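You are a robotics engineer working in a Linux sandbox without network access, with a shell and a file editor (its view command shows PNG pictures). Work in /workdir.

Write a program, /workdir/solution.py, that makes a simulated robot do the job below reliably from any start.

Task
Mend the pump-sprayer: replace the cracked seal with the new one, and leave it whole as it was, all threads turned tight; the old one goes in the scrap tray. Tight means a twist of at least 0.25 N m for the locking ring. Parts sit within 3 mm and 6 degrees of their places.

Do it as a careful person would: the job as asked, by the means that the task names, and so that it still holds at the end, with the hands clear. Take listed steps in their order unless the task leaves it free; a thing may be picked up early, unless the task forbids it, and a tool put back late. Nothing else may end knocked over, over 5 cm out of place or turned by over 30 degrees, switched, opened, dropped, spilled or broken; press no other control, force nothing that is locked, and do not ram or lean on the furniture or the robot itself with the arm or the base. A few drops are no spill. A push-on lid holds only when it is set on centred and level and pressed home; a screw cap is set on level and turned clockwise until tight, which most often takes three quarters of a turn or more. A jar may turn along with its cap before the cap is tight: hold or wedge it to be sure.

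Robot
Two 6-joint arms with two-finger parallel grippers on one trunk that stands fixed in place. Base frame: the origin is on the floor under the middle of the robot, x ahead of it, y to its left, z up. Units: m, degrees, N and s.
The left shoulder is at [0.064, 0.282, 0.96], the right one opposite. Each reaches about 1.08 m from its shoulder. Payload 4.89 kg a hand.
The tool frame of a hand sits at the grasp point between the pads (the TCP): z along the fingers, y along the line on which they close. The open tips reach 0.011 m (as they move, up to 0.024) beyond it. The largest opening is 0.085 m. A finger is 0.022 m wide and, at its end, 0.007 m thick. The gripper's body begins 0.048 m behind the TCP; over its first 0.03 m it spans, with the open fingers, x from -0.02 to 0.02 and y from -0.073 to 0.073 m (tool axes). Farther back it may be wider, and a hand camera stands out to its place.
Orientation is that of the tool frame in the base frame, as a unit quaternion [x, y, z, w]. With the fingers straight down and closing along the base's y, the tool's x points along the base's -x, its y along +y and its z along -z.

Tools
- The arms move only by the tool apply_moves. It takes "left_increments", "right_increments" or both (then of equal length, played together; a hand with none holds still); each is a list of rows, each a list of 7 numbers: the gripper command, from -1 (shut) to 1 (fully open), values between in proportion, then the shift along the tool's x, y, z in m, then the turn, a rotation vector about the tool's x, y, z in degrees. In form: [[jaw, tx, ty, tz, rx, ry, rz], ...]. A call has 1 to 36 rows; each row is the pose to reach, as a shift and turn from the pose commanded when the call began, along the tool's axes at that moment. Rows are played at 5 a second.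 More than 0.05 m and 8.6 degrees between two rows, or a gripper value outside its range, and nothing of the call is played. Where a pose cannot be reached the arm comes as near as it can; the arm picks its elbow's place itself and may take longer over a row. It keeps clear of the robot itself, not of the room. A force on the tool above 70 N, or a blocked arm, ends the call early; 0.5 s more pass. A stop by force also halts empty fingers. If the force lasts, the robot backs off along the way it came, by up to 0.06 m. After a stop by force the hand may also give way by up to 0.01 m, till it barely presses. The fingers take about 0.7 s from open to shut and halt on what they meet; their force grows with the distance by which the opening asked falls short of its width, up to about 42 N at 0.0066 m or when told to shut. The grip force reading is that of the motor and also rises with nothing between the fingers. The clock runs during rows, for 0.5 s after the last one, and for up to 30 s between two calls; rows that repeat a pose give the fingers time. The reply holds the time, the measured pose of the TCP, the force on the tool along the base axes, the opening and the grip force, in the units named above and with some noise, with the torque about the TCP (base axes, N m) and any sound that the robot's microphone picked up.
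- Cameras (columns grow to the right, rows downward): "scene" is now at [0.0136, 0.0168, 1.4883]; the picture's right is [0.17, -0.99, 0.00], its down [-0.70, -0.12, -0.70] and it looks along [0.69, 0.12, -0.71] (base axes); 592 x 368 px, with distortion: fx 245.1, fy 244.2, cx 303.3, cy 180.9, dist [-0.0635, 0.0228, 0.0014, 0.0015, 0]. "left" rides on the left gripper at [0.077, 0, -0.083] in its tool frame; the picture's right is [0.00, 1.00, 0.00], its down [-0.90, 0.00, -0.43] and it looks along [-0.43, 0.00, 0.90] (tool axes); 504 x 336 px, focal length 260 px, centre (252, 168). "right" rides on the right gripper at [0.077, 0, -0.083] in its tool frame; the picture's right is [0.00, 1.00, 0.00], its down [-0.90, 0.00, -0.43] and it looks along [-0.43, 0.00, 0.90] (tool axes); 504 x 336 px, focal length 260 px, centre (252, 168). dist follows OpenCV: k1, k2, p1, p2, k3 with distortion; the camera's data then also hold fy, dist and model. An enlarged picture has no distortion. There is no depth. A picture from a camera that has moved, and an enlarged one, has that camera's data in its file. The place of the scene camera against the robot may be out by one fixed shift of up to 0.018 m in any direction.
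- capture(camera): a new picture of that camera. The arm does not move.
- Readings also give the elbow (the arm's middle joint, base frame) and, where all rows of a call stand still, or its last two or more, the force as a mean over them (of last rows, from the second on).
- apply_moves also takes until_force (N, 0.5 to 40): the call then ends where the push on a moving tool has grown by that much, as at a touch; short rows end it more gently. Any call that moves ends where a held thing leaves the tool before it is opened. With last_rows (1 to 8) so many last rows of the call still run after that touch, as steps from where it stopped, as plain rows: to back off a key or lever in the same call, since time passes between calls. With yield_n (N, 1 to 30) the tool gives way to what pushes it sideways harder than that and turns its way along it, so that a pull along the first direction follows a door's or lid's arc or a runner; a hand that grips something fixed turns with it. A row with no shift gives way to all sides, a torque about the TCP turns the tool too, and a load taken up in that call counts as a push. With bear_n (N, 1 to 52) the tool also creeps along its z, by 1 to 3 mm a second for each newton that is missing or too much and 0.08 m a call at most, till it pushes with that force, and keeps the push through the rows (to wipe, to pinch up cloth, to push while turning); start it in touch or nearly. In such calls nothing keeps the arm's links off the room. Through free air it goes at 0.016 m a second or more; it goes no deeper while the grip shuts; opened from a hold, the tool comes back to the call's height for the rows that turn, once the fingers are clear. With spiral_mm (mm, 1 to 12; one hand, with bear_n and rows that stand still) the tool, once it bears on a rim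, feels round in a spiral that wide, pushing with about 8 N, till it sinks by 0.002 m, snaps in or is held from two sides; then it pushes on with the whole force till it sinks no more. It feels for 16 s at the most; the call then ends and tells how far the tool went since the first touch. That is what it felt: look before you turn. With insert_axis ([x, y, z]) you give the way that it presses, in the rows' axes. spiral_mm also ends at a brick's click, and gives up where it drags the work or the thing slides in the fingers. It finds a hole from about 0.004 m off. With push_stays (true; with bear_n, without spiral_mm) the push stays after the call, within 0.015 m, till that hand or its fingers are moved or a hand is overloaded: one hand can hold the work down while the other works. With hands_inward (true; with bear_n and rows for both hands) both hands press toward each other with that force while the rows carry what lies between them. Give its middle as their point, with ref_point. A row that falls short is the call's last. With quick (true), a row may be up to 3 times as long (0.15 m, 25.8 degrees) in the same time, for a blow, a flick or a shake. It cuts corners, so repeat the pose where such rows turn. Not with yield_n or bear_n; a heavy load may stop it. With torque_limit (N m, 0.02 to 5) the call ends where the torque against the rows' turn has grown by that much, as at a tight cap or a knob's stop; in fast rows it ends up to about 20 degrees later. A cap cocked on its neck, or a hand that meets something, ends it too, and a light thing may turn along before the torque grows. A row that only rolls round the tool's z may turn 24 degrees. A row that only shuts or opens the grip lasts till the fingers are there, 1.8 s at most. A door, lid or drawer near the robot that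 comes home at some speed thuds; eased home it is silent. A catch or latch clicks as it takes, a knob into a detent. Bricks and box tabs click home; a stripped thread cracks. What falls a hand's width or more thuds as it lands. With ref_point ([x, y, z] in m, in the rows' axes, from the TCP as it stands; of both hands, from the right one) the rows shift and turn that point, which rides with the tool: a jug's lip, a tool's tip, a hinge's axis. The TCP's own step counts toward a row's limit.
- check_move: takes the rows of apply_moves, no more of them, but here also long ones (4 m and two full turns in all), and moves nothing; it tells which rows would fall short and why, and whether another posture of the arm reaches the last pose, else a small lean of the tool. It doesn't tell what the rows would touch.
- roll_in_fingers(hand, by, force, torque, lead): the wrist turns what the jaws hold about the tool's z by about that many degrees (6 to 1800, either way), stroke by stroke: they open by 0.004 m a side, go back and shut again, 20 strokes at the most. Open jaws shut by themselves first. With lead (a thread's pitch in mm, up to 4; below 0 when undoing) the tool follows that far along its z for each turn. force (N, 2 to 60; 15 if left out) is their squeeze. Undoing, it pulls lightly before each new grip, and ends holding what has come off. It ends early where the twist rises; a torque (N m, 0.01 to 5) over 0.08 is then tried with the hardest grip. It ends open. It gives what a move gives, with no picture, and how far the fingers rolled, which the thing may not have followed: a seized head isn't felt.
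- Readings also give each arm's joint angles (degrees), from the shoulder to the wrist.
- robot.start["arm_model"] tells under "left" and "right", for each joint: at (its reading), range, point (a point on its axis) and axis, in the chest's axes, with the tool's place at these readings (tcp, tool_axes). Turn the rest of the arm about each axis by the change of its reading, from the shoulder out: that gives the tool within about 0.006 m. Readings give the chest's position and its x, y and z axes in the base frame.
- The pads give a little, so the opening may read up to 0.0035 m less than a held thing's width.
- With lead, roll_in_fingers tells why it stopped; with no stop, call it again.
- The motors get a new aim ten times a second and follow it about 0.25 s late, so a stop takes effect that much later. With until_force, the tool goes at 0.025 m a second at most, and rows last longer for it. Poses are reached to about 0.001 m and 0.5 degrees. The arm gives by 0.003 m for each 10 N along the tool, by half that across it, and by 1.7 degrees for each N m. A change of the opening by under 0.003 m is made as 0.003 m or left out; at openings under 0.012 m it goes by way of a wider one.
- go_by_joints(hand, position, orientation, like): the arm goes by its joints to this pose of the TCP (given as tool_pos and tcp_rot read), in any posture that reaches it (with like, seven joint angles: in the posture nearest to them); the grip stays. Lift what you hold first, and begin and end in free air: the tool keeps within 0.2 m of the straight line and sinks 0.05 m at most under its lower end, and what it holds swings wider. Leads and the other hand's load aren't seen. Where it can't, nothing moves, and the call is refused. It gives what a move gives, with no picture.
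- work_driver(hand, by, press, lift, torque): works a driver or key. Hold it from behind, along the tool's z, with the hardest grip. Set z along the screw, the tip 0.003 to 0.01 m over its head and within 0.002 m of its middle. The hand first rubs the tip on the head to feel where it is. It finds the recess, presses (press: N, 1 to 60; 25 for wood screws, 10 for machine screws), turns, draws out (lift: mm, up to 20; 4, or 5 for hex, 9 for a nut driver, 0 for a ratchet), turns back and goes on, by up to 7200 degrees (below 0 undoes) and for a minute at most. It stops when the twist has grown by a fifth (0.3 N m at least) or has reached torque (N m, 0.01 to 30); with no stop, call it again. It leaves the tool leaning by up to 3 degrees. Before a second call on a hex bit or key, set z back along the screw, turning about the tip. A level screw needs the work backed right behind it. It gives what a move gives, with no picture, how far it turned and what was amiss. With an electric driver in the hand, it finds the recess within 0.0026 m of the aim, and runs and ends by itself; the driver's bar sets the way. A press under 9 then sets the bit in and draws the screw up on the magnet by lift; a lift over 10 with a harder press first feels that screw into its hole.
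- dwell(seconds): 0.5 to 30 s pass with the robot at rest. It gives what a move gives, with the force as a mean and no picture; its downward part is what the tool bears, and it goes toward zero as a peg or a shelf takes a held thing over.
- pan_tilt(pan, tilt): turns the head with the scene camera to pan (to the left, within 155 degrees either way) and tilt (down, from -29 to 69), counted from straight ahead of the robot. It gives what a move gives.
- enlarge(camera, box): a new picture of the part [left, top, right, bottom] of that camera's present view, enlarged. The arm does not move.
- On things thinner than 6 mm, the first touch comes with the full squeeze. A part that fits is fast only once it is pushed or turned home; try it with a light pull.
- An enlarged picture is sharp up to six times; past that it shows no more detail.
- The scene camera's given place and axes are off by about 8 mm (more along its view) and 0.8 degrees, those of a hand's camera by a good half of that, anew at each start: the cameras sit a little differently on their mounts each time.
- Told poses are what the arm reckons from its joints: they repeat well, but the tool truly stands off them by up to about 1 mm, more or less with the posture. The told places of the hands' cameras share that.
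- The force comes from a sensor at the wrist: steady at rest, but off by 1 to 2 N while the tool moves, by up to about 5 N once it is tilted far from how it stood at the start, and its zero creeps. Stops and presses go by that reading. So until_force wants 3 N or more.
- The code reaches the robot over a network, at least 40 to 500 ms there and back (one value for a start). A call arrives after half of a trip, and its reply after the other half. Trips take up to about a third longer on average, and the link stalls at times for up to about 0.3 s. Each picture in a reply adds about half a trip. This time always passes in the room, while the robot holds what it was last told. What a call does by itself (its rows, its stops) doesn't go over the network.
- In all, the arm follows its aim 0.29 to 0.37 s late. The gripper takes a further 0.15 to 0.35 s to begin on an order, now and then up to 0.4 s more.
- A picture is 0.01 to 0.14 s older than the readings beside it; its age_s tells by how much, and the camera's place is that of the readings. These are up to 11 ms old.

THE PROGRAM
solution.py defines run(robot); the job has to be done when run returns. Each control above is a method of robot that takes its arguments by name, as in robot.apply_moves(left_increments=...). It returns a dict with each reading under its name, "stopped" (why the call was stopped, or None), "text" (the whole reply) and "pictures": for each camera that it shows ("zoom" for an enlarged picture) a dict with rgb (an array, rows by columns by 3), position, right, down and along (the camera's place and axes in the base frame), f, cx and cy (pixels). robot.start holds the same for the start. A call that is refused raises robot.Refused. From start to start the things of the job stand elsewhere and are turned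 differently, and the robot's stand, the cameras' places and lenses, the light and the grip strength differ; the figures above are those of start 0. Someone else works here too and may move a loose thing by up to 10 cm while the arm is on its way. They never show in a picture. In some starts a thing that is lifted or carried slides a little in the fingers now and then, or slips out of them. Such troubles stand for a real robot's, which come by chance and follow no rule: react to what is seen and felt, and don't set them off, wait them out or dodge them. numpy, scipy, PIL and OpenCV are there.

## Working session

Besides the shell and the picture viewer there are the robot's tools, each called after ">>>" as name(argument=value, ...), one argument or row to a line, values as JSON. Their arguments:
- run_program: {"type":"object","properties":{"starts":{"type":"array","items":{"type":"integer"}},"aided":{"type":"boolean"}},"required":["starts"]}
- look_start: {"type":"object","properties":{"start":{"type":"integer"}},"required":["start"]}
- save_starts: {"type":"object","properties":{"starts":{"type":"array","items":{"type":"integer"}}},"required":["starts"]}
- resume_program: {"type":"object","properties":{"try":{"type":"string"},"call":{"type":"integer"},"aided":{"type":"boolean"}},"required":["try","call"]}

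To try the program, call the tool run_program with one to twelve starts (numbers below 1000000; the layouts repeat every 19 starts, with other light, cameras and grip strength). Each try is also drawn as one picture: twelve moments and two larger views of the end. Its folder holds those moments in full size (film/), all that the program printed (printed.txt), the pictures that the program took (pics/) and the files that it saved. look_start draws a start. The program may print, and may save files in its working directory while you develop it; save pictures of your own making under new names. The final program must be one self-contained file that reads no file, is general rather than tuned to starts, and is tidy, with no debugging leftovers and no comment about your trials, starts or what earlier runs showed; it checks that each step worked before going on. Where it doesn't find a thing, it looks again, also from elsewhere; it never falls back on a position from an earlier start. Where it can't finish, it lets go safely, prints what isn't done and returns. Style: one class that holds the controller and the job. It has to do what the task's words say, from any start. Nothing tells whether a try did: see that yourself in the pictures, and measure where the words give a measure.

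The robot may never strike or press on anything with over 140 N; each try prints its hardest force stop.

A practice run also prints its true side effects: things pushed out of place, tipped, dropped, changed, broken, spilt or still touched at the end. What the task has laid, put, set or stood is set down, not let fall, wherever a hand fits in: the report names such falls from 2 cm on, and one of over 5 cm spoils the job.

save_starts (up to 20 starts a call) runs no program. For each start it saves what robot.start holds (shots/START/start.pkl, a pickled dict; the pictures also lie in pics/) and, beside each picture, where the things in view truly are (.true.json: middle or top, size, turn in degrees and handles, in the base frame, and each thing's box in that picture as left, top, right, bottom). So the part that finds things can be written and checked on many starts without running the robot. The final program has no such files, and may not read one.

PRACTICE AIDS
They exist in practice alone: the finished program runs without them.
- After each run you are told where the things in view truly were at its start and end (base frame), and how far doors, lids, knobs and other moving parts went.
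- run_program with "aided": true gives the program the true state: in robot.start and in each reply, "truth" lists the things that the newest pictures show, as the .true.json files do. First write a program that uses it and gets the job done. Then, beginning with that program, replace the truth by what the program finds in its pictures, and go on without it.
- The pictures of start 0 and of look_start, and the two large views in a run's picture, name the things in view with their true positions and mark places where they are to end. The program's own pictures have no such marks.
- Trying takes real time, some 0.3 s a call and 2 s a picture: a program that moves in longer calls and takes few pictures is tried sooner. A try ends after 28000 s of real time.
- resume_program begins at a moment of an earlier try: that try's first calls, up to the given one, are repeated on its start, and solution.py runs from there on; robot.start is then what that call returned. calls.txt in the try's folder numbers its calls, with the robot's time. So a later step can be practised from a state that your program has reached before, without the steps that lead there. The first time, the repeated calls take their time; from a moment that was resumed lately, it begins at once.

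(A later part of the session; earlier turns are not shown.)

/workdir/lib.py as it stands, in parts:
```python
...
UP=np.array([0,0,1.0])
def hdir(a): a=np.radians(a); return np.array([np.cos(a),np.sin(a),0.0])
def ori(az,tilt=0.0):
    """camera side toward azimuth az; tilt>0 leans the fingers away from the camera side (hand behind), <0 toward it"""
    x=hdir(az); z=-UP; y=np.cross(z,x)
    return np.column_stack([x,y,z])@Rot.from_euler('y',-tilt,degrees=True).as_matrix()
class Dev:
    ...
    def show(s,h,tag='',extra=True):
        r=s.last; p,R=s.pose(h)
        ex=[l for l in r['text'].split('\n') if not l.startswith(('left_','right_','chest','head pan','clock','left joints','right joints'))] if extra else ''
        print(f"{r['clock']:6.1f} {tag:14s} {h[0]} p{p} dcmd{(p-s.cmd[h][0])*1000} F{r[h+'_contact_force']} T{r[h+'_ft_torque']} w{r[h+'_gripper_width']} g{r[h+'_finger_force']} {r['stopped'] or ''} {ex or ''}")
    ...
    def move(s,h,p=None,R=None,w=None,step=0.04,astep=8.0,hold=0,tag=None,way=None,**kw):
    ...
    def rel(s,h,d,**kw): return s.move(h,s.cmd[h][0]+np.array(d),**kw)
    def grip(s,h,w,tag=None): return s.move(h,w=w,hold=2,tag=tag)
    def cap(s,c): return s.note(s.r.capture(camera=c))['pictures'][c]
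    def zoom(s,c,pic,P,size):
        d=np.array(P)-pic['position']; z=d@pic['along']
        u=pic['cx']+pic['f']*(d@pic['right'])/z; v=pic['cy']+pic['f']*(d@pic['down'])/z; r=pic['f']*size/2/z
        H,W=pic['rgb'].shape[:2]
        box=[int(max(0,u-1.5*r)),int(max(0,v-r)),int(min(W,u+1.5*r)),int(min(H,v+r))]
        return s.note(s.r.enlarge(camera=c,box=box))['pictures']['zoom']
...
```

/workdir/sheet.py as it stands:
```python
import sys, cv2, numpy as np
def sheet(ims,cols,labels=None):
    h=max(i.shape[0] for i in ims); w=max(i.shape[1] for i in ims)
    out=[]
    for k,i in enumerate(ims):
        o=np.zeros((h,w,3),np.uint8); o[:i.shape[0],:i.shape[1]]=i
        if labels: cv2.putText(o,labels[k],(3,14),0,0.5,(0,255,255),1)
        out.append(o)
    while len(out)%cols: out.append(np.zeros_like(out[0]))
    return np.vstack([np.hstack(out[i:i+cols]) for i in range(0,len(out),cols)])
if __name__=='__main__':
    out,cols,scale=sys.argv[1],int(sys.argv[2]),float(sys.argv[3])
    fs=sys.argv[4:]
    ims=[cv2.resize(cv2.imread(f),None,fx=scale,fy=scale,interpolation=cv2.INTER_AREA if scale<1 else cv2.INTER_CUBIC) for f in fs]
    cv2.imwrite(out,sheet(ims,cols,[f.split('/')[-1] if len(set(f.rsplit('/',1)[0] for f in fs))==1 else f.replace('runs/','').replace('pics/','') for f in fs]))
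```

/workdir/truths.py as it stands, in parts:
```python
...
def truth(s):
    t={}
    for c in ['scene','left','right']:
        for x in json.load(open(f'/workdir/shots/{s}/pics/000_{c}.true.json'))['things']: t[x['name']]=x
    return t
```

```bash
cd /workdir; head -32 runs/007_start0/printed.txt | cut -c1-170; python3 sheet.py tmp/a.png 3 1 $(ls runs/007_start0/pics/*.png | tail -6); tail -3 runs/007_start0/calls.txt
```

```text
  90.0 grip           l p[0.6251 0.0583 1.0681] dcmd[ 0.1  0.3 -1.4] F[-0.3, 0.5, 0.0] T[-0.03, -0.02, -0.04] w0.0557 g41.1  
  92.0 tot162         l p[0.6251 0.0585 1.0686] dcmd[ 0.1     0.5    -2.7333] F[-1.2, 1.7, -2.8] T[0.17, -0.04, -0.03] w0.0557 g41.1  
  94.1 tot192         l p[0.6253 0.0583 1.069 ] dcmd[ 0.3     0.3    -2.6667] F[-2.1, 1.9, -2.7] T[0.19, -0.07, -0.03] w0.0557 g41.4  
  96.1 tot222         l p[0.625  0.0581 1.0692] dcmd[ 0.   0.1 -2.8] F[-1.6, 2.3, -2.6] T[0.31, 0.01, -0.05] w0.0557 g41.4  
  98.2 tot252         l p[0.6249 0.0584 1.0696] dcmd[-0.1     0.4    -2.7333] F[-1.3, 0.4, -2.8] T[0.47, 0.04, -0.05] w0.0557 g41.6  
 100.3 tot282         l p[0.625  0.0579 1.0699] dcmd[ 0.     -0.1    -2.7667] F[-0.9, 1.2, -3.4] T[0.14, 0.01, 0.01] w0.0557 g40.6  
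 102.3 tot312         l p[0.6248 0.058  1.0703] dcmd[-0.2  0.  -2.7] F[0.1, -1.4, -4.4] T[0.3, 0.08, 0.0] w0.0557 g40.4  
 104.4 tot342         l p[0.6253 0.058  1.0706] dcmd[ 0.3     0.     -2.7333] F[-4.4, -0.5, -1.5] T[0.14, 0.11, 0.0] w0.0557 g40.2  
 106.5 tot372         l p[0.6253 0.0578 1.071 ] dcmd[ 0.3    -0.2    -2.6667] F[0.5, 0.1, -3.2] T[-0.01, 0.13, -0.03] w0.0557 g40.6  
 117.5 grip           l p[0.6252 0.0583 1.0704] dcmd[ 0.2     0.3    -1.7667] F[-0.5, 1.6, -0.3] T[-0.02, 0.03, -0.01] w0.0557 g41.4  
 119.5 tot402         l p[0.6251 0.0584 1.0708] dcmd[ 0.1  0.4 -3.2] F[-0.5, 0.4, -2.9] T[0.06, 0.01, -0.03] w0.0557 g41.4  
 121.6 tot432         l p[0.6252 0.0583 1.0712] dcmd[ 0.2     0.3    -3.1333] F[-0.4, 1.1, -3.3] T[0.2, 0.01, -0.01] w0.0557 g41.7  
 123.6 tot462         l p[0.6252 0.0582 1.0715] dcmd[ 0.2     0.2    -3.1667] F[0.4, 0.2, -4.1] T[0.22, 0.06, -0.02] w0.0557 g41.4  
 125.7 tot492         l p[0.6252 0.058  1.0719] dcmd[ 0.2  0.  -3.1] F[-0.3, 1.9, -3.7] T[0.25, -0.01, -0.01] w0.0557 g41.4  
 127.8 tot522         l p[0.6249 0.0583 1.0722] dcmd[-0.1     0.3    -3.1333] F[-1.6, 2.0, -1.8] T[0.29, -0.12, 0.04] w0.0557 g40.9  
 129.8 tot552         l p[0.6249 0.058  1.0725] dcmd[-0.1     0.     -3.1667] F[-1.3, -0.2, -2.3] T[0.06, -0.04, 0.0] w0.0552 g40.9  
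 131.9 tot582         l p[0.6249 0.058  1.0728] dcmd[-0.1  0.  -3.2] F[0.4, -0.3, -3.1] T[0.28, 0.59, -0.02] w0.0552 g41.2  
 134.0 tot612         l p[0.625  0.0579 1.0732] dcmd[ 0.     -0.1    -3.1333] F[-1.3, 1.0, -3.1] T[-0.08, 0.18, -0.02] w0.0552 g41.8  
 145.0 grip           l p[0.6253 0.0586 1.0726] dcmd[ 0.3     0.6    -2.2333] F[-0.8, 0.7, -0.4] T[0.03, -0.02, -0.01] w0.0552 g40.9  
 147.0 tot642         l p[0.625  0.0586 1.073 ] dcmd[ 0.      0.6    -3.6667] F[-0.7, 1.5, -3.0] T[-0.03, 0.02, -0.04] w0.0552 g41.0  
 149.1 tot672         l p[0.6248 0.0584 1.0732] dcmd[-0.2  0.4 -3.8] F[-1.0, 1.3, -3.3] T[0.2, 0.05, -0.03] w0.0552 g41.1  
 151.2 tot702         l p[0.6247 0.0579 1.0736] dcmd[-0.3    -0.1    -3.7333] F[-1.3, 2.2, -3.7] T[0.18, 0.04, 0.0] w0.0552 g41.5  
 153.2 tot732         l p[0.6251 0.0576 1.0756] dcmd[ 0.1    -0.4    -2.0667] F[-2.5, 1.0, -0.6] T[0.06, 0.09, 0.0] w0.0552 g41.2  
{'name': 'locking ring', 'centre': [0.626, 0.057, 1.07], 'size': [0.057, 0.057, 0.03], 'yaw': -46.0, 'tilt': 1, 'foot_top_z': [1.055, 1.086]}
 155.0 up             l p[0.6251 0.0578 1.0773] dcmd[ 0.1    -0.2    -2.3667] F[-0.2, 0.4, -0.4] T[-0.03, 0.05, -0.01] w0.0552 g41.5  
 156.5 up             l p[0.6253 0.0577 1.079 ] dcmd[ 0.3    -0.3    -2.6667] F[-0.3, 0.2, -0.9] T[0.0, 0.02, -0.01] w0.0552 g40.7  
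 157.9 up             l p[0.6251 0.0575 1.0811] dcmd[ 0.1    -0.5    -2.5667] F[0.2, 0.2, -0.7] T[-0.04, 0.04, 0.0] w0.0552 g41.4  
 159.4 up             l p[0.6254 0.0576 1.083 ] dcmd[ 0.4    -0.4    -2.6667] F[-0.3, 0.3, -0.7] T[-0.03, -0.05, -0.02] w0.0552 g41.5  
 161.7 up             l p[0.6254 0.0576 1.1332] dcmd[ 0.4    -0.4    -2.4667] F[0.2, -0.3, -0.7] T[0.03, 0.04, 0.01] w0.0552 g41.4  
{'name': 'locking ring', 'centre': [0.626, 0.057, 1.128], 'size': [0.057, 0.057, 0.03], 'yaw': -46.0, 'tilt': 1, 'foot_top_z': [1.113, 1.144]}
 167.6 set            l p[0.5505 0.1506 0.9583] dcmd[ 0.5  0.6 38.3] F[-2.4, 1.6, 2.0] T[-0.18, -0.25, 0.03] w0.0547 g40.3 stopped in row 2 (left hand): the force on the 
{'pump sprayer tank': {'name': 'pump sprayer tank', 'centre': [0.628, 0.053, 0.985], 'size': [0.222, 0.11, 0.15], 'yaw': -60.0, 'tilt': 0, 'foot_top_z': [0.91, 1.06]}, 'n
96 175.0 s enlarge
97 175.3 s capture
98 175.7 s enlarge
```

View /workdir/tmp/a.png

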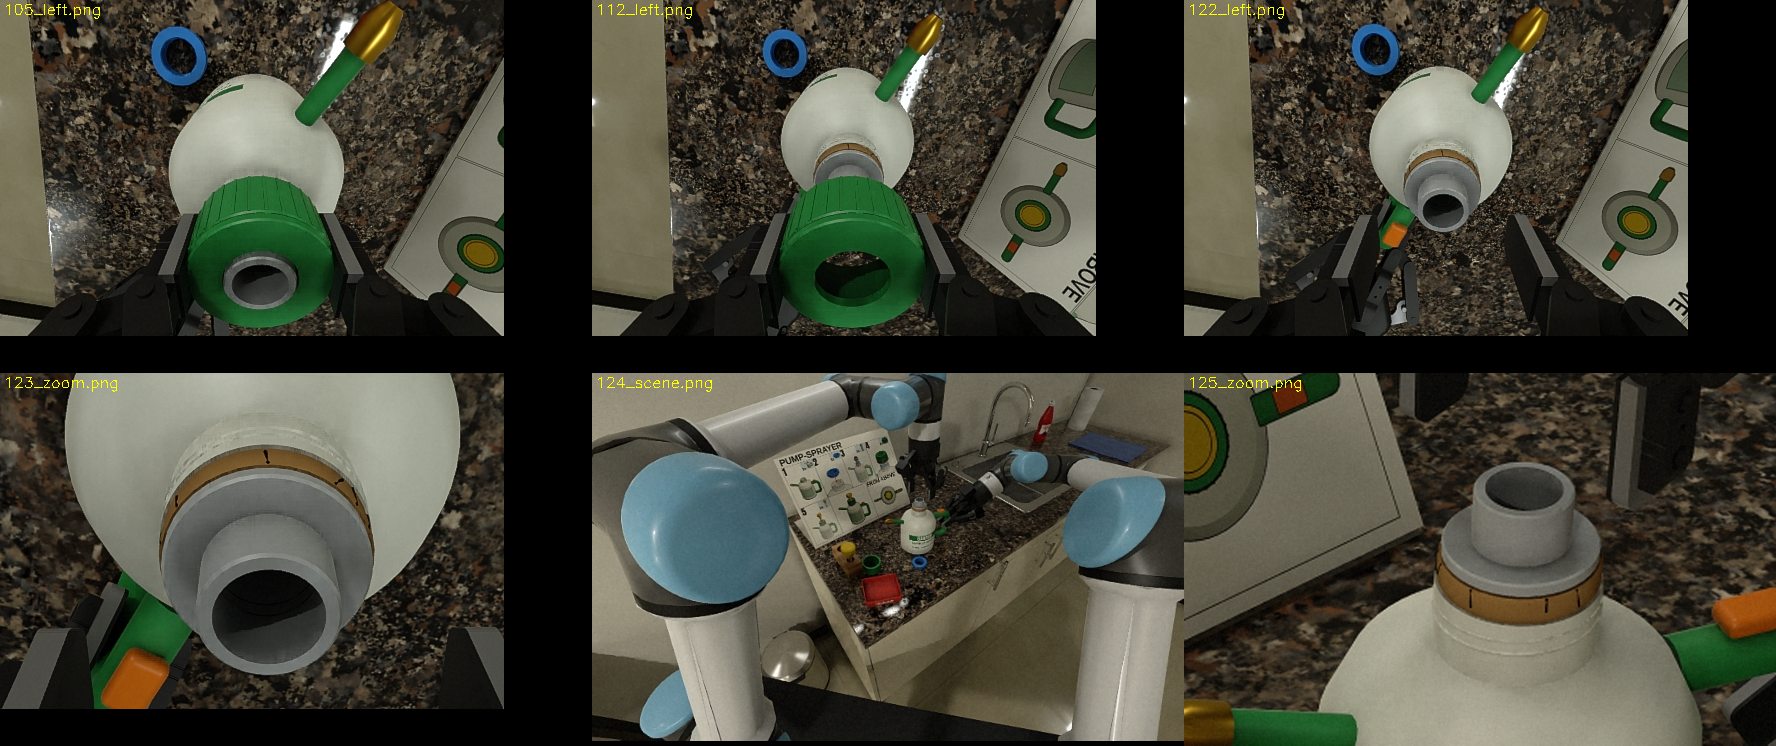

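```bash
cd /workdir; grep -n "" runs/007_start0/calls.txt | sed -n '78,98p' | cut -d: -f2 | tr '\n' ';'; cat > e5.py <<'EOF'
def run(robot):
    d=Dev(robot)
    ax=np.array([.626,.056,0]); yaw=-60
    d.move('left',None,ori(150))
    d.move('left',ax+UP*1.135)
    P=np.array([0.68,0.14,0])
    d.move('left',P+UP*1.135,ori(180))
    d.move('left',P+UP*0.96,ori(225))
    return_=d.move('left',P+UP*0.92,step=0.005,until_force=4,tag='set')
    if d.last['left_tool_pos'][2]>0.94: return
    d.grip('left',0.07)
    d.move('left',P+UP*1.15)
    d.move('left',ax+UP*1.15,ori(150),w=0.05)
    d.move('left',ax+UP*1.098,hold=2,step=0.02)
    d.grip('left',0.0,'grip')
    q=d.cap('left')
    for i in range(4): d.rel('left',[0,0,0.002],hold=2,tag='up')
    d.rel('left',[0,0,0.09],step=0.01,hold=2,tag='up')
    q=d.cap('left'); 
    sc=d.cap('scene'); d.zoom('scene',sc,ax+UP*1.12,0.16)
    d.rel('left',[0,0,0.02])
    b=np.array([.497,.257,0]); h2=b+hdir(45)*0.0275
    d.move('left',h2+UP*1.22,ori(225))
    d.move('left',h2+UP*1.09,hold=2)
    q=d.cap('left'); d.zoom('left',q,h2+UP*0.96,0.1)
    d.move('left',h2+UP*1.0,step=0.005,until_force=4,tag='park')
    d.grip('left',0.05)
    d.rel('left',[0,0,0.05],hold=2); d.cap('left')
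    print(d.truth['pump barrel'])
    d.move('left',h2+UP*1.15)
    d.move('left',ax+UP*1.15,ori(150),w=0.06)
    d.move('left',ax+UP*1.11,hold=2)
    q=d.cap('left'); d.zoom('left',q,ax+UP*1.068,0.07)
    d.move('left',ax+UP*(1.061+0.022),hold=2)
    d.grip('left',0.0,'grip')
    q=d.cap('left'); d.zoom('left',q,ax+UP*1.068,0.07)
    d.zoom('scene',sc,ax+UP*1.07,0.1)
    for i in range(12): 
        d.rel('left',[0,0,0.0015],hold=2,tag='up')
    d.show('right')
    q=d.cap('left'); d.zoom('scene',sc,ax+UP*1.07,0.1)
    print(d.truth['cracked seal'],d.truth['pump sprayer tank'])
EOF
cat lib.py e5.py > solution.py
```

```text
78 151.2 s apply_moves;79 153.2 s apply_moves;80 153.4 s capture;81 155.0 s apply_moves;82 156.5 s apply_moves;83 157.9 s apply_moves;84 159.4 s apply_moves;85 161.7 s apply_moves;86 161.9 s capture;87 163.1 s apply_moves;88 164.7 s apply_moves;89 166.6 s apply_moves;90 167.6 s apply_moves;91 169.7 s apply_moves;92 171.5 s apply_moves;93 173.0 s apply_moves;94 174.5 s apply_moves;95 174.7 s capture;96 175.0 s enlarge;97 175.3 s capture;98 175.7 s enlarge;
```

>>> resume_program(
  try="007_start0",
  call=85,
  aided=true,
)

```text
start 0: the program ran to its end; ended at 169 s after 5 calls; force stops 0; side effects: ps tank is still touched; ps old seal is still touched; ps ring is still touched; picture: runs/008_start0/film.png
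truly, at the start (base frame, m): pump sprayer tank middle [0.627, 0.055, 0.985], turned -60.0 degrees; new seal middle [0.535, 0.038, 0.917], turned 116.0 degrees; pump barrel middle [0.625, 0.058, 1.036], turned -60.0 degrees; pump plunger middle [0.625, 0.058, 1.069], turned -60.0 degrees; locking ring middle [0.625, 0.058, 1.061], turned -60.0 degrees; scrap top [0.411, 0.131, 0.914], turned -67.0 degrees; parts block middle [0.497, 0.257, 0.935], turned -45.0 degrees; scrap tray middle [0.411, 0.131, 0.922], turned -67.0 degrees; leaflet middle [0.766, 0.321, 1.043], turned -41.0 degrees
truly, at the end (base frame, m): pump sprayer tank middle [0.627, 0.054, 0.985], turned -60.0 degrees; new seal middle [0.535, 0.038, 0.917], turned 116.0 degrees; pump barrel middle [0.626, 0.056, 1.036], turned -61.0 degrees; pump plunger middle [0.478, 0.238, 0.964], turned -60.0 degrees; locking ring middle [0.679, 0.141, 0.966], turned 27.0 degrees; cracked seal middle [0.627, 0.057, 1.061], turned -62.0 degrees; scrap top [0.411, 0.131, 0.914], turned -67.0 degrees; leaflet middle [0.766, 0.321, 1.043], turned -41.0 degrees; parts block middle [0.497, 0.257, 0.935], turned -45.0 degrees; scrap tray middle [0.411, 0.131, 0.922], turned -67.0 degrees
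 168.7 set            l p[0.6789 0.1413 0.9705] dcmd[-1.1  1.3 50.5] F[-0.6, 0.4, 2.3] T[-0.2, 0.09, -0.08] w0.0552 g41.8 stopped in row 2 (left hand): the force on the tool changed by as much as was asked; the commanded pose now lies on the row's line, as far along as the tool got ["stopped in row 2 (left hand): the force on the tool changed by as much as was asked; the commanded pose now lies on the row's line, as far along as the tool got"]
```

```bash
cd /workdir; sed -i 's/P=np.array(\[0.68,0.14,0\])/P=np.array([0.745,0.10,0])/; s/P+UP\*1.135,ori(180)/P+UP*1.135,ori(100)/; s/P+UP\*0.96,ori(225)/P+UP*0.96,hold=2,tag="pre"/' e5.py; cat lib.py e5.py > solution.py
```

```text
(no output)
```

>>> resume_program(
  try="007_start0",
  call=85,
  aided=true,
)

```text
start 0: the program ran to its end; ended at 233 s after 52 calls; force stops 0; side effects: ps old seal is still touched; ps tank is still touched; picture: runs/009_start0/film.png
truly, at the start (base frame, m): pump sprayer tank middle [0.627, 0.055, 0.985], turned -60.0 degrees; new seal middle [0.535, 0.038, 0.917], turned 116.0 degrees; pump barrel middle [0.625, 0.058, 1.036], turned -60.0 degrees; pump plunger middle [0.625, 0.058, 1.069], turned -60.0 degrees; locking ring middle [0.625, 0.058, 1.061], turned -60.0 degrees; scrap top [0.411, 0.131, 0.914], turned -67.0 degrees; parts block middle [0.497, 0.257, 0.935], turned -45.0 degrees; scrap tray middle [0.411, 0.131, 0.922], turned -67.0 degrees; leaflet middle [0.766, 0.321, 1.043], turned -41.0 degrees
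truly, at the end (base frame, m): pump sprayer tank middle [0.626, 0.054, 0.985], turned -59.0 degrees; new seal middle [0.535, 0.038, 0.917], turned 116.0 degrees; pump barrel middle [0.516, 0.277, 0.967], turned 8.0 degrees; pump plunger middle [0.477, 0.237, 0.964], turned -60.0 degrees; locking ring middle [0.744, 0.099, 0.925], turned -96.0 degrees; cracked seal middle [0.626, 0.053, 1.082], turned -61.0 degrees; scrap top [0.411, 0.131, 0.914], turned -67.0 degrees; parts block middle [0.496, 0.256, 0.935], turned -45.0 degrees; scrap tray middle [0.411, 0.131, 0.922], turned -67.0 degrees; leaflet middle [0.766, 0.321, 1.043], turned -41.0 degrees
row 7 (left hand): the force on the tool changed by as much as was asked; the commanded pose now lies on the row's line, as far along as the tool got ["stopped in row 7 (left hand): the force on the tool changed by as much as was asked; the commanded pose now lies on the row's line, as far along as the tool got"]
{'name': 'pump barrel', 'centre': [0.516, 0.277, 0.967], 'size': [0.043, 0.043, 0.104], 'yaw': 8.0, 'tilt': 0, 'foot_top_z': [0.915, 1.019]}
 214.1 grip           l p[0.6261 0.0556 1.0834] dcmd[ 0.1 -0.4  0.4] F[0.4, 0.4, -0.1] T[-0.06, 0.06, 0.0] w0.0239 g39.9  
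 216.6 up             l p[0.6258 0.0556 1.0851] dcmd[-0.2 -0.4  0.6] F[-0.1, -0.2, -0.5] T[0.02, -0.02, 0.0] w0.0239 g39.7  
 218.0 up             l p[0.6262 0.0556 1.0866] dcmd[ 0.2 -0.4  0.6] F[0.0, -0.3, -0.1] T[0.03, 0.01, -0.02] w0.0239 g39.5  
 219.5 up             l p[0.6262 0.0555 1.0881] dcmd[ 0.2 -0.5  0.6] F[-0.4, -0.1, -0.3] T[0.01, -0.04, 0.0] w0.0239 g39.6  
 220.9 up             l p[0.6262 0.0558 1.089 ] dcmd[ 0.2 -0.2 -0. ] F[-0.4, 0.1, -0.4] T[-0.01, -0.03, -0.01] w0.0239 g39.6  
 222.4 up             l p[0.6262 0.0555 1.0909] dcmd[ 0.2 -0.5  0.4] F[0.3, 0.0, -0.1] T[-0.01, 0.06, -0.01] w0.0239 g39.2  
 223.9 up             l p[0.6261 0.0555 1.0926] dcmd[ 0.1 -0.5  0.6] F[-0.3, 0.0, -0.3] T[0.0, -0.03, -0.01] w0.0239 g39.3  
 225.3 up             l p[0.6263 0.0552 1.0934] dcmd[ 0.3 -0.8 -0.1] F[0.0, -0.2, -0.8] T[0.04, 0.02, -0.02] w0.0239 g39.5  
 226.8 up             l p[0.6263 0.0556 1.0954] dcmd[ 0.3 -0.4  0.4] F[0.0, -0.1, -0.6] T[0.02, 0.01, -0.02] w0.0239 g39.6  
 228.2 up             l p[0.6262 0.0557 1.0965] dcmd[ 0.2 -0.3 -0. ] F[0.7, -0.5, -0.5] T[0.07, 0.11, -0.01] w0.0239 g39.7  
 229.7 up             l p[0.6262 0.0555 1.0984] dcmd[ 0.2 -0.5  0.4] F[0.2, -0.7, -0.5] T[0.1, 0.03, -0.02] w0.0239 g39.1  
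 231.2 up             l p[0.6264 0.0557 1.1003] dcmd[ 0.4 -0.3  0.8] F[0.2, -0.3, -0.2] T[0.05, 0.03, -0.02] w0.0239 g39.6  
 232.6 up             l p[0.6265 0.0554 1.1008] dcmd[ 0.5 -0.6 -0.2] F[0.2, -0.7, -0.4] T[0.09, 0.02, -0.02] w0.0239 g39.7  
 232.6                r p[ 0.6772 -0.032   0.9877] dcmd[-0.1  0.1  0. ] F[-1.5, -0.9, 0.8] T[-0.11, -0.09, -0.15] w0.0177 g42.0  
{'name': 'cracked seal', 'centre': [0.626, 0.053, 1.082], 'size': [0.045, 0.045, 0.014], 'yaw': -61.0, 'tilt': 10, 'foot_top_z': [1.071, 1.094]} {'name': 'pump sprayer tank', 'centre': [0.626, 0.054, 0.985], 'size': [0.222, 0.11, 0.15], 'yaw': -59.0, 'tilt': 0, 'foot_top_z': [0.91, 1.06]}
```

```bash
cd /workdir; cat runs/009_start0/printed.txt | cut -c1-170 | head -14; python3 sheet.py tmp/a.png 4 0.85 $(ls runs/009_start0/pics/*.png | tail -14 | grep -v scene); tail -3 runs/009_start0/calls.txt
```

```text
 168.3 pre            l p[0.7446 0.1002 0.9597] dcmd[-0.4  0.2 -0.3] F[0.0, 0.0, 0.3] T[0.01, 0.02, 0.0] w0.0552 g41.2  
 170.7 set            l p[0.7451 0.1003 0.9303] dcmd[ 0.1  0.3 10.3] F[0.2, -0.1, 0.3] T[-0.01, -0.03, 0.01] w0.0552 g41.0 stopped in row 8 (left hand): the force on the 
 180.8 grip           l p[0.6255 0.0559 1.0985] dcmd[-0.5 -0.1  0.5] F[-0.3, -0.2, 0.5] T[0.02, -0.02, -0.01] w0.0269 g42.0  
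 182.6 up             l p[0.6256 0.0561 1.1004] dcmd[-0.4  0.1  0.4] F[-0.3, -0.3, -0.3] T[0.04, -0.05, 0.0] w0.0269 g41.6  
 184.1 up             l p[0.6257 0.0561 1.1023] dcmd[-0.3  0.1  0.3] F[0.1, -0.5, -0.3] T[0.06, 0.01, -0.01] w0.0269 g42.2  
 185.5 up             l p[0.6257 0.0559 1.1041] dcmd[-0.3 -0.1  0.1] F[-0.1, -0.4, -0.8] T[0.05, -0.01, -0.01] w0.0269 g41.8  
 187.0 up             l p[0.6257 0.0559 1.1061] dcmd[-0.3 -0.1  0.1] F[0.1, 0.1, -0.6] T[-0.01, 0.02, -0.01] w0.0269 g42.0  
 190.1 up             l p[0.6255 0.0561 1.1962] dcmd[-0.5  0.1  0.2] F[0.0, -0.2, -0.9] T[0.03, 0.02, -0.01] w0.0269 g42.5  
 199.8 park           l p[0.5161 0.2768 1.0655] dcmd[-0.3454  0.3546 65.5   ] F[0.5, 0.6, 1.1] T[0.06, -0.11, 0.01] w0.0269 g42.1 stopped in row 7 (left hand): the force 
{'name': 'pump barrel', 'centre': [0.516, 0.277, 0.967], 'size': [0.043, 0.043, 0.104], 'yaw': 8.0, 'tilt': 0, 'foot_top_z': [0.915, 1.019]}
 214.1 grip           l p[0.6261 0.0556 1.0834] dcmd[ 0.1 -0.4  0.4] F[0.4, 0.4, -0.1] T[-0.06, 0.06, 0.0] w0.0239 g39.9  
 216.6 up             l p[0.6258 0.0556 1.0851] dcmd[-0.2 -0.4  0.6] F[-0.1, -0.2, -0.5] T[0.02, -0.02, 0.0] w0.0239 g39.7  
 218.0 up             l p[0.6262 0.0556 1.0866] dcmd[ 0.2 -0.4  0.6] F[0.0, -0.3, -0.1] T[0.03, 0.01, -0.02] w0.0239 g39.5  
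 219.5 up             l p[0.6262 0.0555 1.0881] dcmd[ 0.2 -0.5  0.6] F[-0.4, -0.1, -0.3] T[0.01, -0.04, 0.0] w0.0239 g39.6  
135 232.6 s apply_moves
136 232.9 s capture
137 233.2 s enlarge
```

View /workdir/tmp/a.png

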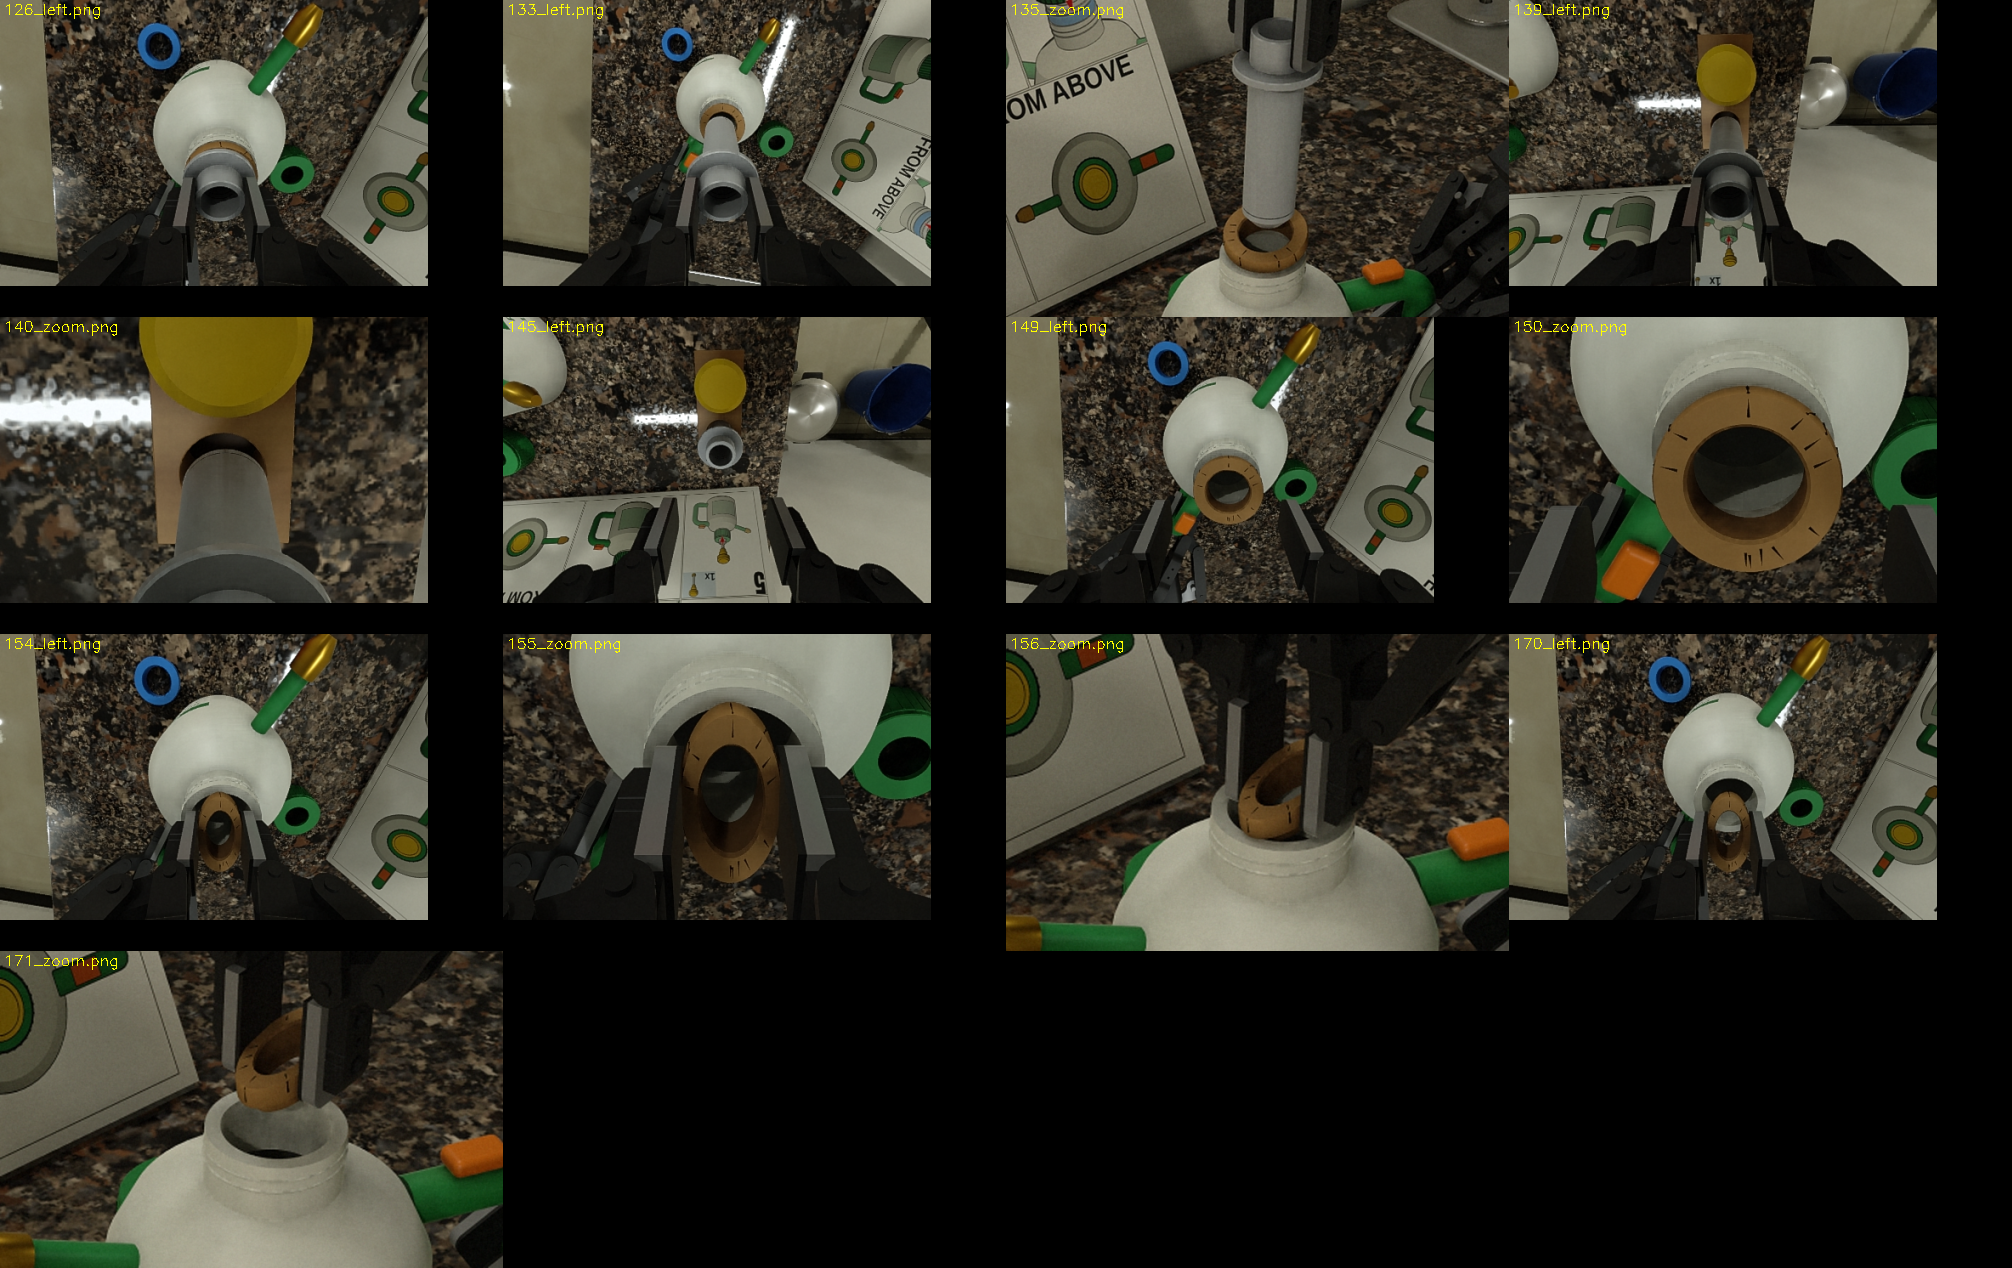

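```bash
cd /workdir; cat > e6.py <<'EOF'
def run(robot):
    d=Dev(robot)
    ax=np.array([.626,.056,0]); yaw=-60
    T=np.array([.411,.131,0])
    d.move('left',ax+UP*1.17)
    d.move('left',T+UP*1.17,ori(203))
    d.move('left',T+UP*0.97,hold=2)
    d.move('left',T+UP*0.93,step=0.005,until_force=4,tag='tray')
    d.grip('left',0.052,'open'); d.rel('left',[0,0,0.05],hold=1); d.cap('left'); print(d.truth['cracked seal'])
    d.move('left',T+UP*1.12)
    d.move('left',ax+UP*1.12,ori(150),hold=2)
    q=d.cap('left'); d.zoom('left',q,ax+UP*1.06,0.07)
    print(d.truth['pump sprayer tank'])
    ax=d.T('pump sprayer tank')-hdir(-59.5)*0.0035; ax[2]=0
    S=np.array([.535,.038,0])
    d.move('left',S+UP*1.12,ori(192),w=0.058)
    d.move('left',S+UP*0.98,hold=2)
    q=d.cap('left'); d.zoom('left',q,S+UP*0.92,0.07)
    d.move('left',S+UP*(0.917+0.022),step=0.01,hold=2,tag='down')
    d.grip('left',0.040,'grip')
    q=d.cap('left'); d.zoom('left',q,S+UP*0.92,0.07)
    d.move('left',S+UP*1.12,hold=2,tag='up')
    d.move('left',ax+UP*1.12,ori(150))
    d.move('left',ax+UP*1.095,hold=2)
    q=d.cap('left'); d.zoom('left',q,ax+UP*1.06,0.07)
    print(d.truth['new seal'],d.truth['pump sprayer tank'])
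    sc=d.cap('scene'); d.zoom('scene',sc,ax+UP*1.07,0.07)
    for i in range(16):
        d.rel('left',[0,0,-0.001],hold=2,tag='down')
        if d.last['left_mean force'][2]>25: break
    d.zoom('scene',sc,ax+UP*1.07,0.07); print(d.truth['new seal'])
    d.grip('left',0.055,'open')
    d.zoom('scene',sc,ax+UP*1.07,0.07); print(d.truth['new seal'])
EOF
cat lib.py e6.py > solution.py
```

```text
(no output)
```

>>> resume_program(
  try="009_start0",
  call=135,
  aided=true,
)

```text
start 0: the program ran to its end; ended at 293 s after 45 calls; force stops 0; side effects: ps tank is still touched; picture: runs/010_start0/film.png
truly, at the start (base frame, m): pump sprayer tank middle [0.627, 0.055, 0.985], turned -60.0 degrees; new seal middle [0.535, 0.038, 0.917], turned 116.0 degrees; pump barrel middle [0.625, 0.058, 1.036], turned -60.0 degrees; pump plunger middle [0.625, 0.058, 1.069], turned -60.0 degrees; locking ring middle [0.625, 0.058, 1.061], turned -60.0 degrees; scrap top [0.411, 0.131, 0.914], turned -67.0 degrees; parts block middle [0.497, 0.257, 0.935], turned -45.0 degrees; scrap tray middle [0.411, 0.131, 0.922], turned -67.0 degrees; leaflet middle [0.766, 0.321, 1.043], turned -41.0 degrees
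truly, at the end (base frame, m): pump sprayer tank middle [0.626, 0.054, 0.985], turned -59.0 degrees; new seal middle [0.535, 0.038, 0.917], turned 117.0 degrees; pump barrel middle [0.516, 0.277, 0.967], turned 8.0 degrees; pump plunger middle [0.477, 0.237, 0.964], turned -60.0 degrees; locking ring middle [0.744, 0.099, 0.925], turned -96.0 degrees; cracked seal middle [0.413, 0.127, 0.921], turned -8.0 degrees; scrap top [0.41, 0.131, 0.914], turned -67.0 degrees; parts block middle [0.496, 0.256, 0.935], turned -45.0 degrees; scrap tray middle [0.41, 0.131, 0.922], turned -67.0 degrees; leaflet middle [0.766, 0.321, 1.043], turned -41.0 degrees
truly, parts that move: sink unit cupboard door turns from 0 (shut) to 94 (open) degrees: 0 at the start, 0 to 0 on the way, 0 at the end
.06]}
 267.7 down           l p[0.624  0.057  1.0941] dcmd[-0.2236 -0.0157  0.1   ] F[0.0, -0.6, 0.0] T[0.08, 0.02, 0.01] w0.0405 g0.1  
 269.2 down           l p[0.6239 0.0569 1.0932] dcmd[-0.3236 -0.1157  0.2   ] F[0.0, -0.2, 0.5] T[0.03, 0.03, 0.01] w0.0405 g0.0  
 270.6 down           l p[0.6239 0.0566 1.0924] dcmd[-0.3236 -0.4157  0.4   ] F[0.3, -0.3, 0.6] T[0.02, 0.07, 0.01] w0.0405 g0.1  
 272.1 down           l p[0.624  0.0568 1.0912] dcmd[-0.2236 -0.2157  0.2   ] F[0.2, 0.0, 0.4] T[-0.02, 0.06, 0.0] w0.0405 g0.0  
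 273.6 down           l p[0.624  0.0568 1.0904] dcmd[-0.2236 -0.2157  0.4   ] F[0.6, -0.1, 0.2] T[0.0, 0.1, 0.01] w0.0405 g0.1  
 275.0 down           l p[0.624  0.0568 1.0892] dcmd[-0.2236 -0.2157  0.2   ] F[0.1, 0.1, 0.7] T[-0.03, 0.03, 0.0] w0.0405 g0.0  
 276.5 down           l p[0.6239 0.0569 1.0884] dcmd[-0.3236 -0.1157  0.4   ] F[0.5, 0.0, 0.6] T[-0.01, 0.07, 0.0] w0.0405 g0.0  
 278.0 down           l p[0.624  0.0567 1.0873] dcmd[-0.2236 -0.3157  0.3   ] F[0.3, -0.2, 0.6] T[0.02, 0.07, 0.0] w0.0405 g0.0  
 279.4 down           l p[0.6239 0.0569 1.0864] dcmd[-0.3236 -0.1157  0.4   ] F[0.4, -0.2, 0.5] T[0.01, 0.06, -0.01] w0.0405 g0.0  
 280.9 down           l p[0.624  0.0569 1.0853] dcmd[-0.2236 -0.1157  0.3   ] F[0.2, 0.1, 0.5] T[-0.02, 0.04, 0.01] w0.0405 g0.1  
 282.4 down           l p[0.6238 0.0569 1.0844] dcmd[-0.4236 -0.1157  0.4   ] F[0.7, 0.0, 0.7] T[0.0, 0.11, 0.0] w0.0405 g0.1  
 283.8 down           l p[0.624  0.0569 1.0833] dcmd[-0.2236 -0.1157  0.3   ] F[0.4, 0.1, 0.2] T[-0.03, 0.07, -0.01] w0.0405 g0.1  
 285.3 down           l p[0.6238 0.0569 1.0823] dcmd[-0.4236 -0.1157  0.3   ] F[0.4, -0.5, 0.3] T[0.06, 0.06, 0.0] w0.0405 g0.1  
 286.8 down           l p[0.6239 0.0568 1.0817] dcmd[-0.3236 -0.2157  0.7   ] F[0.0, -0.1, 1.4] T[0.03, 0.0, -0.01] w0.0405 g0.0  
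 288.2 down           l p[0.6239 0.0568 1.0816] dcmd[-0.3236 -0.2157  1.6   ] F[0.2, -0.4, 3.5] T[0.03, 0.03, 0.0] w0.0405 g0.2  
 289.7 down           l p[0.6239 0.0568 1.0816] dcmd[-0.3236 -0.2157  2.6   ] F[0.1, -0.3, 5.1] T[0.01, 0.06, 0.0] w0.0405 g0.4  
{'name': 'new seal', 'centre': [0.535, 0.038, 0.917], 'size': [0.045, 0.045, 0.014], 'yaw': 117.0, 'tilt': 0, 'foot_top_z': [0.91, 0.924]}
 292.3 open           l p[0.6238 0.0568 1.0817] dcmd[-0.4236 -0.2157  2.7   ] F[0.4, -0.6, 0.6] T[0.07, 0.07, 0.0] w0.0557 g0.2  
{'name': 'new seal', 'centre': [0.535, 0.038, 0.917], 'size': [0.045, 0.045, 0.014], 'yaw': 117.0, 'tilt': 0, 'foot_top_z': [0.91, 0.924]}
```

```bash
cd /workdir; cat runs/010_start0/printed.txt | cut -c1-200 | head -14; python3 sheet.py tmp/a.png 4 0.75 $(ls runs/010_start0/pics/*.png | tail -13 | grep -v scene); tail -3 runs/010_start0/calls.txt
```

```text
 240.8 tray           l p[0.4116 0.1313 0.9416] dcmd[ 0.6  0.3 11.6] F[0.1, -0.2, 0.1] T[0.03, 0.03, 0.0] w0.0239 g39.4 stopped in row 8 (left hand): the force on the tool changed by as much as was as
 242.8 open           l p[0.4117 0.1313 0.9419] dcmd[0.1 0.  0.3] F[0.2, -0.1, 0.5] T[-0.01, 0.06, -0.01] w0.0524 g0.0  
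{'name': 'cracked seal', 'centre': [0.413, 0.127, 0.921], 'size': [0.045, 0.045, 0.014], 'yaw': -8.0, 'tilt': 0, 'foot_top_z': [0.914, 0.928]}
{'name': 'pump sprayer tank', 'centre': [0.626, 0.054, 0.985], 'size': [0.222, 0.11, 0.15], 'yaw': -59.0, 'tilt': 0, 'foot_top_z': [0.91, 1.06]}
 256.6 down           l p[0.5364 0.0382 0.9454] dcmd[1.4 0.2 6.4] F[0.2, 0.8, 13.4] T[0.18, -0.58, 0.03] w0.0584 g0.0  
 258.5 grip           l p[0.5358 0.0381 0.945 ] dcmd[0.8 0.1 6. ] F[-1.4, 0.8, 13.2] T[0.2, -0.55, 0.04] w0.0407 g0.3  
 261.4 up             l p[0.5345 0.0377 1.1199] dcmd[-0.5 -0.3 -0.1] F[0.4, -0.3, -0.2] T[0.03, 0.06, -0.01] w0.0405 g0.0  
{'name': 'new seal', 'centre': [0.535, 0.038, 0.917], 'size': [0.045, 0.045, 0.014], 'yaw': 117.0, 'tilt': 0, 'foot_top_z': [0.91, 0.924]} {'name': 'pump sprayer tank', 'centre': [0.626, 0.054, 0.985]
 267.7 down           l p[0.624  0.057  1.0941] dcmd[-0.2236 -0.0157  0.1   ] F[0.0, -0.6, 0.0] T[0.08, 0.02, 0.01] w0.0405 g0.1  
 269.2 down           l p[0.6239 0.0569 1.0932] dcmd[-0.3236 -0.1157  0.2   ] F[0.0, -0.2, 0.5] T[0.03, 0.03, 0.01] w0.0405 g0.0  
 270.6 down           l p[0.6239 0.0566 1.0924] dcmd[-0.3236 -0.4157  0.4   ] F[0.3, -0.3, 0.6] T[0.02, 0.07, 0.01] w0.0405 g0.1  
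 272.1 down           l p[0.624  0.0568 1.0912] dcmd[-0.2236 -0.2157  0.2   ] F[0.2, 0.0, 0.4] T[-0.02, 0.06, 0.0] w0.0405 g0.0  
 273.6 down           l p[0.624  0.0568 1.0904] dcmd[-0.2236 -0.2157  0.4   ] F[0.6, -0.1, 0.2] T[0.0, 0.1, 0.01] w0.0405 g0.1  
 275.0 down           l p[0.624  0.0568 1.0892] dcmd[-0.2236 -0.2157  0.2   ] F[0.1, 0.1, 0.7] T[-0.03, 0.03, 0.0] w0.0405 g0.0  
178 289.9 s enlarge
179 292.3 s apply_moves
180 292.5 s enlarge
```

View /workdir/tmp/a.png

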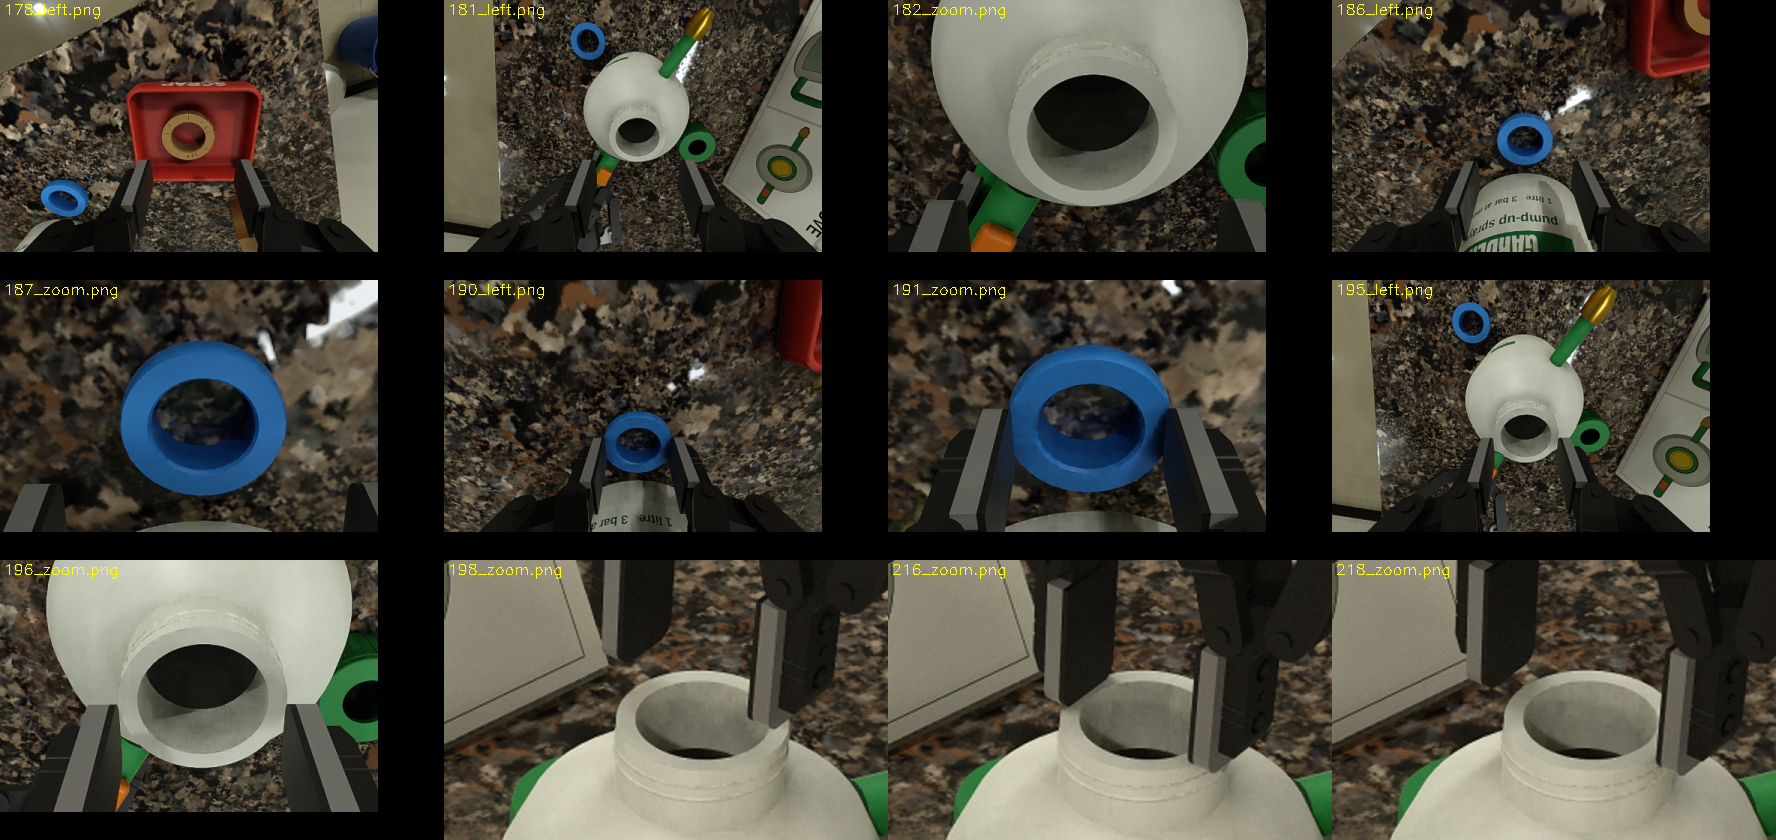

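```bash
cd /workdir; sed -n '136,152p' runs/010_start0/calls.txt | tr '\n' ';'; cat > e7.py <<'EOF'
def run(robot):
    d=Dev(robot)
    ax=np.array([.6243,.057,0])
    S=np.array([.535,.038,0])
    R=ori(192,10)
    d.move('left',S+UP*1.12,R,w=0.058)
    off=-R[:,2]*0.018
    d.move('left',S+UP*0.95+off)
    d.move('left',S+UP*0.920+off,step=0.01,hold=2,tag='down')
    for w in (0.046,0.043,0.040): d.grip('left',w,'grip')
    q=d.cap('left'); d.zoom('left',q,S+UP*0.92,0.07)
    d.move('left',S+UP*1.12,hold=2,tag='up')
    R=ori(150,10); off=-R[:,2]*0.018
    d.move('left',ax+UP*1.10+off,R)
    d.move('left',ax+UP*1.075+off,hold=2)
    q=d.cap('left'); d.zoom('left',q,ax+UP*1.06,0.07)
    print(d.truth['new seal'],d.truth['pump sprayer tank'])
    sc=d.cap('scene'); d.zoom('scene',sc,ax+UP*1.07,0.07)
    for i in range(16):
        d.rel('left',[0,0,-0.001],hold=2,tag='down')
        if d.last['left_mean force'][2]>12: break
    d.zoom('scene',sc,ax+UP*1.07,0.07); print(d.truth['new seal'])
    d.grip('left',0.055,'open')
    d.zoom('scene',sc,ax+UP*1.07,0.07); print(d.truth['new seal'])
    d.move('left',ax+UP*1.11,ori(150))
    d.grip('left',0.030)
    d.move('left',ax+UP*1.096,hold=2)
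    for i in range(14):
        d.rel('left',[0,0,-0.001],hold=2,tag='press')
        if d.last['left_mean force'][2]>30: break
    d.move('left',ax+UP*1.11,hold=2)
    d.zoom('scene',sc,ax+UP*1.07,0.07); print(d.truth['new seal'])
    q=d.cap('left'); d.zoom('left',q,ax+UP*1.06,0.07)
EOF
cat lib.py e7.py > solution.py
```

```text
136 233.9 s apply_moves;137 236.2 s apply_moves;138 238.4 s apply_moves;139 240.8 s apply_moves;140 242.8 s apply_moves;141 244.3 s apply_moves;142 244.5 s capture;143 246.3 s apply_moves;144 248.9 s apply_moves;145 249.2 s capture;146 249.5 s enlarge;147 251.7 s apply_moves;148 253.7 s apply_moves;149 253.9 s capture;150 254.2 s enlarge;151 256.6 s apply_moves;152 258.5 s apply_moves;
```

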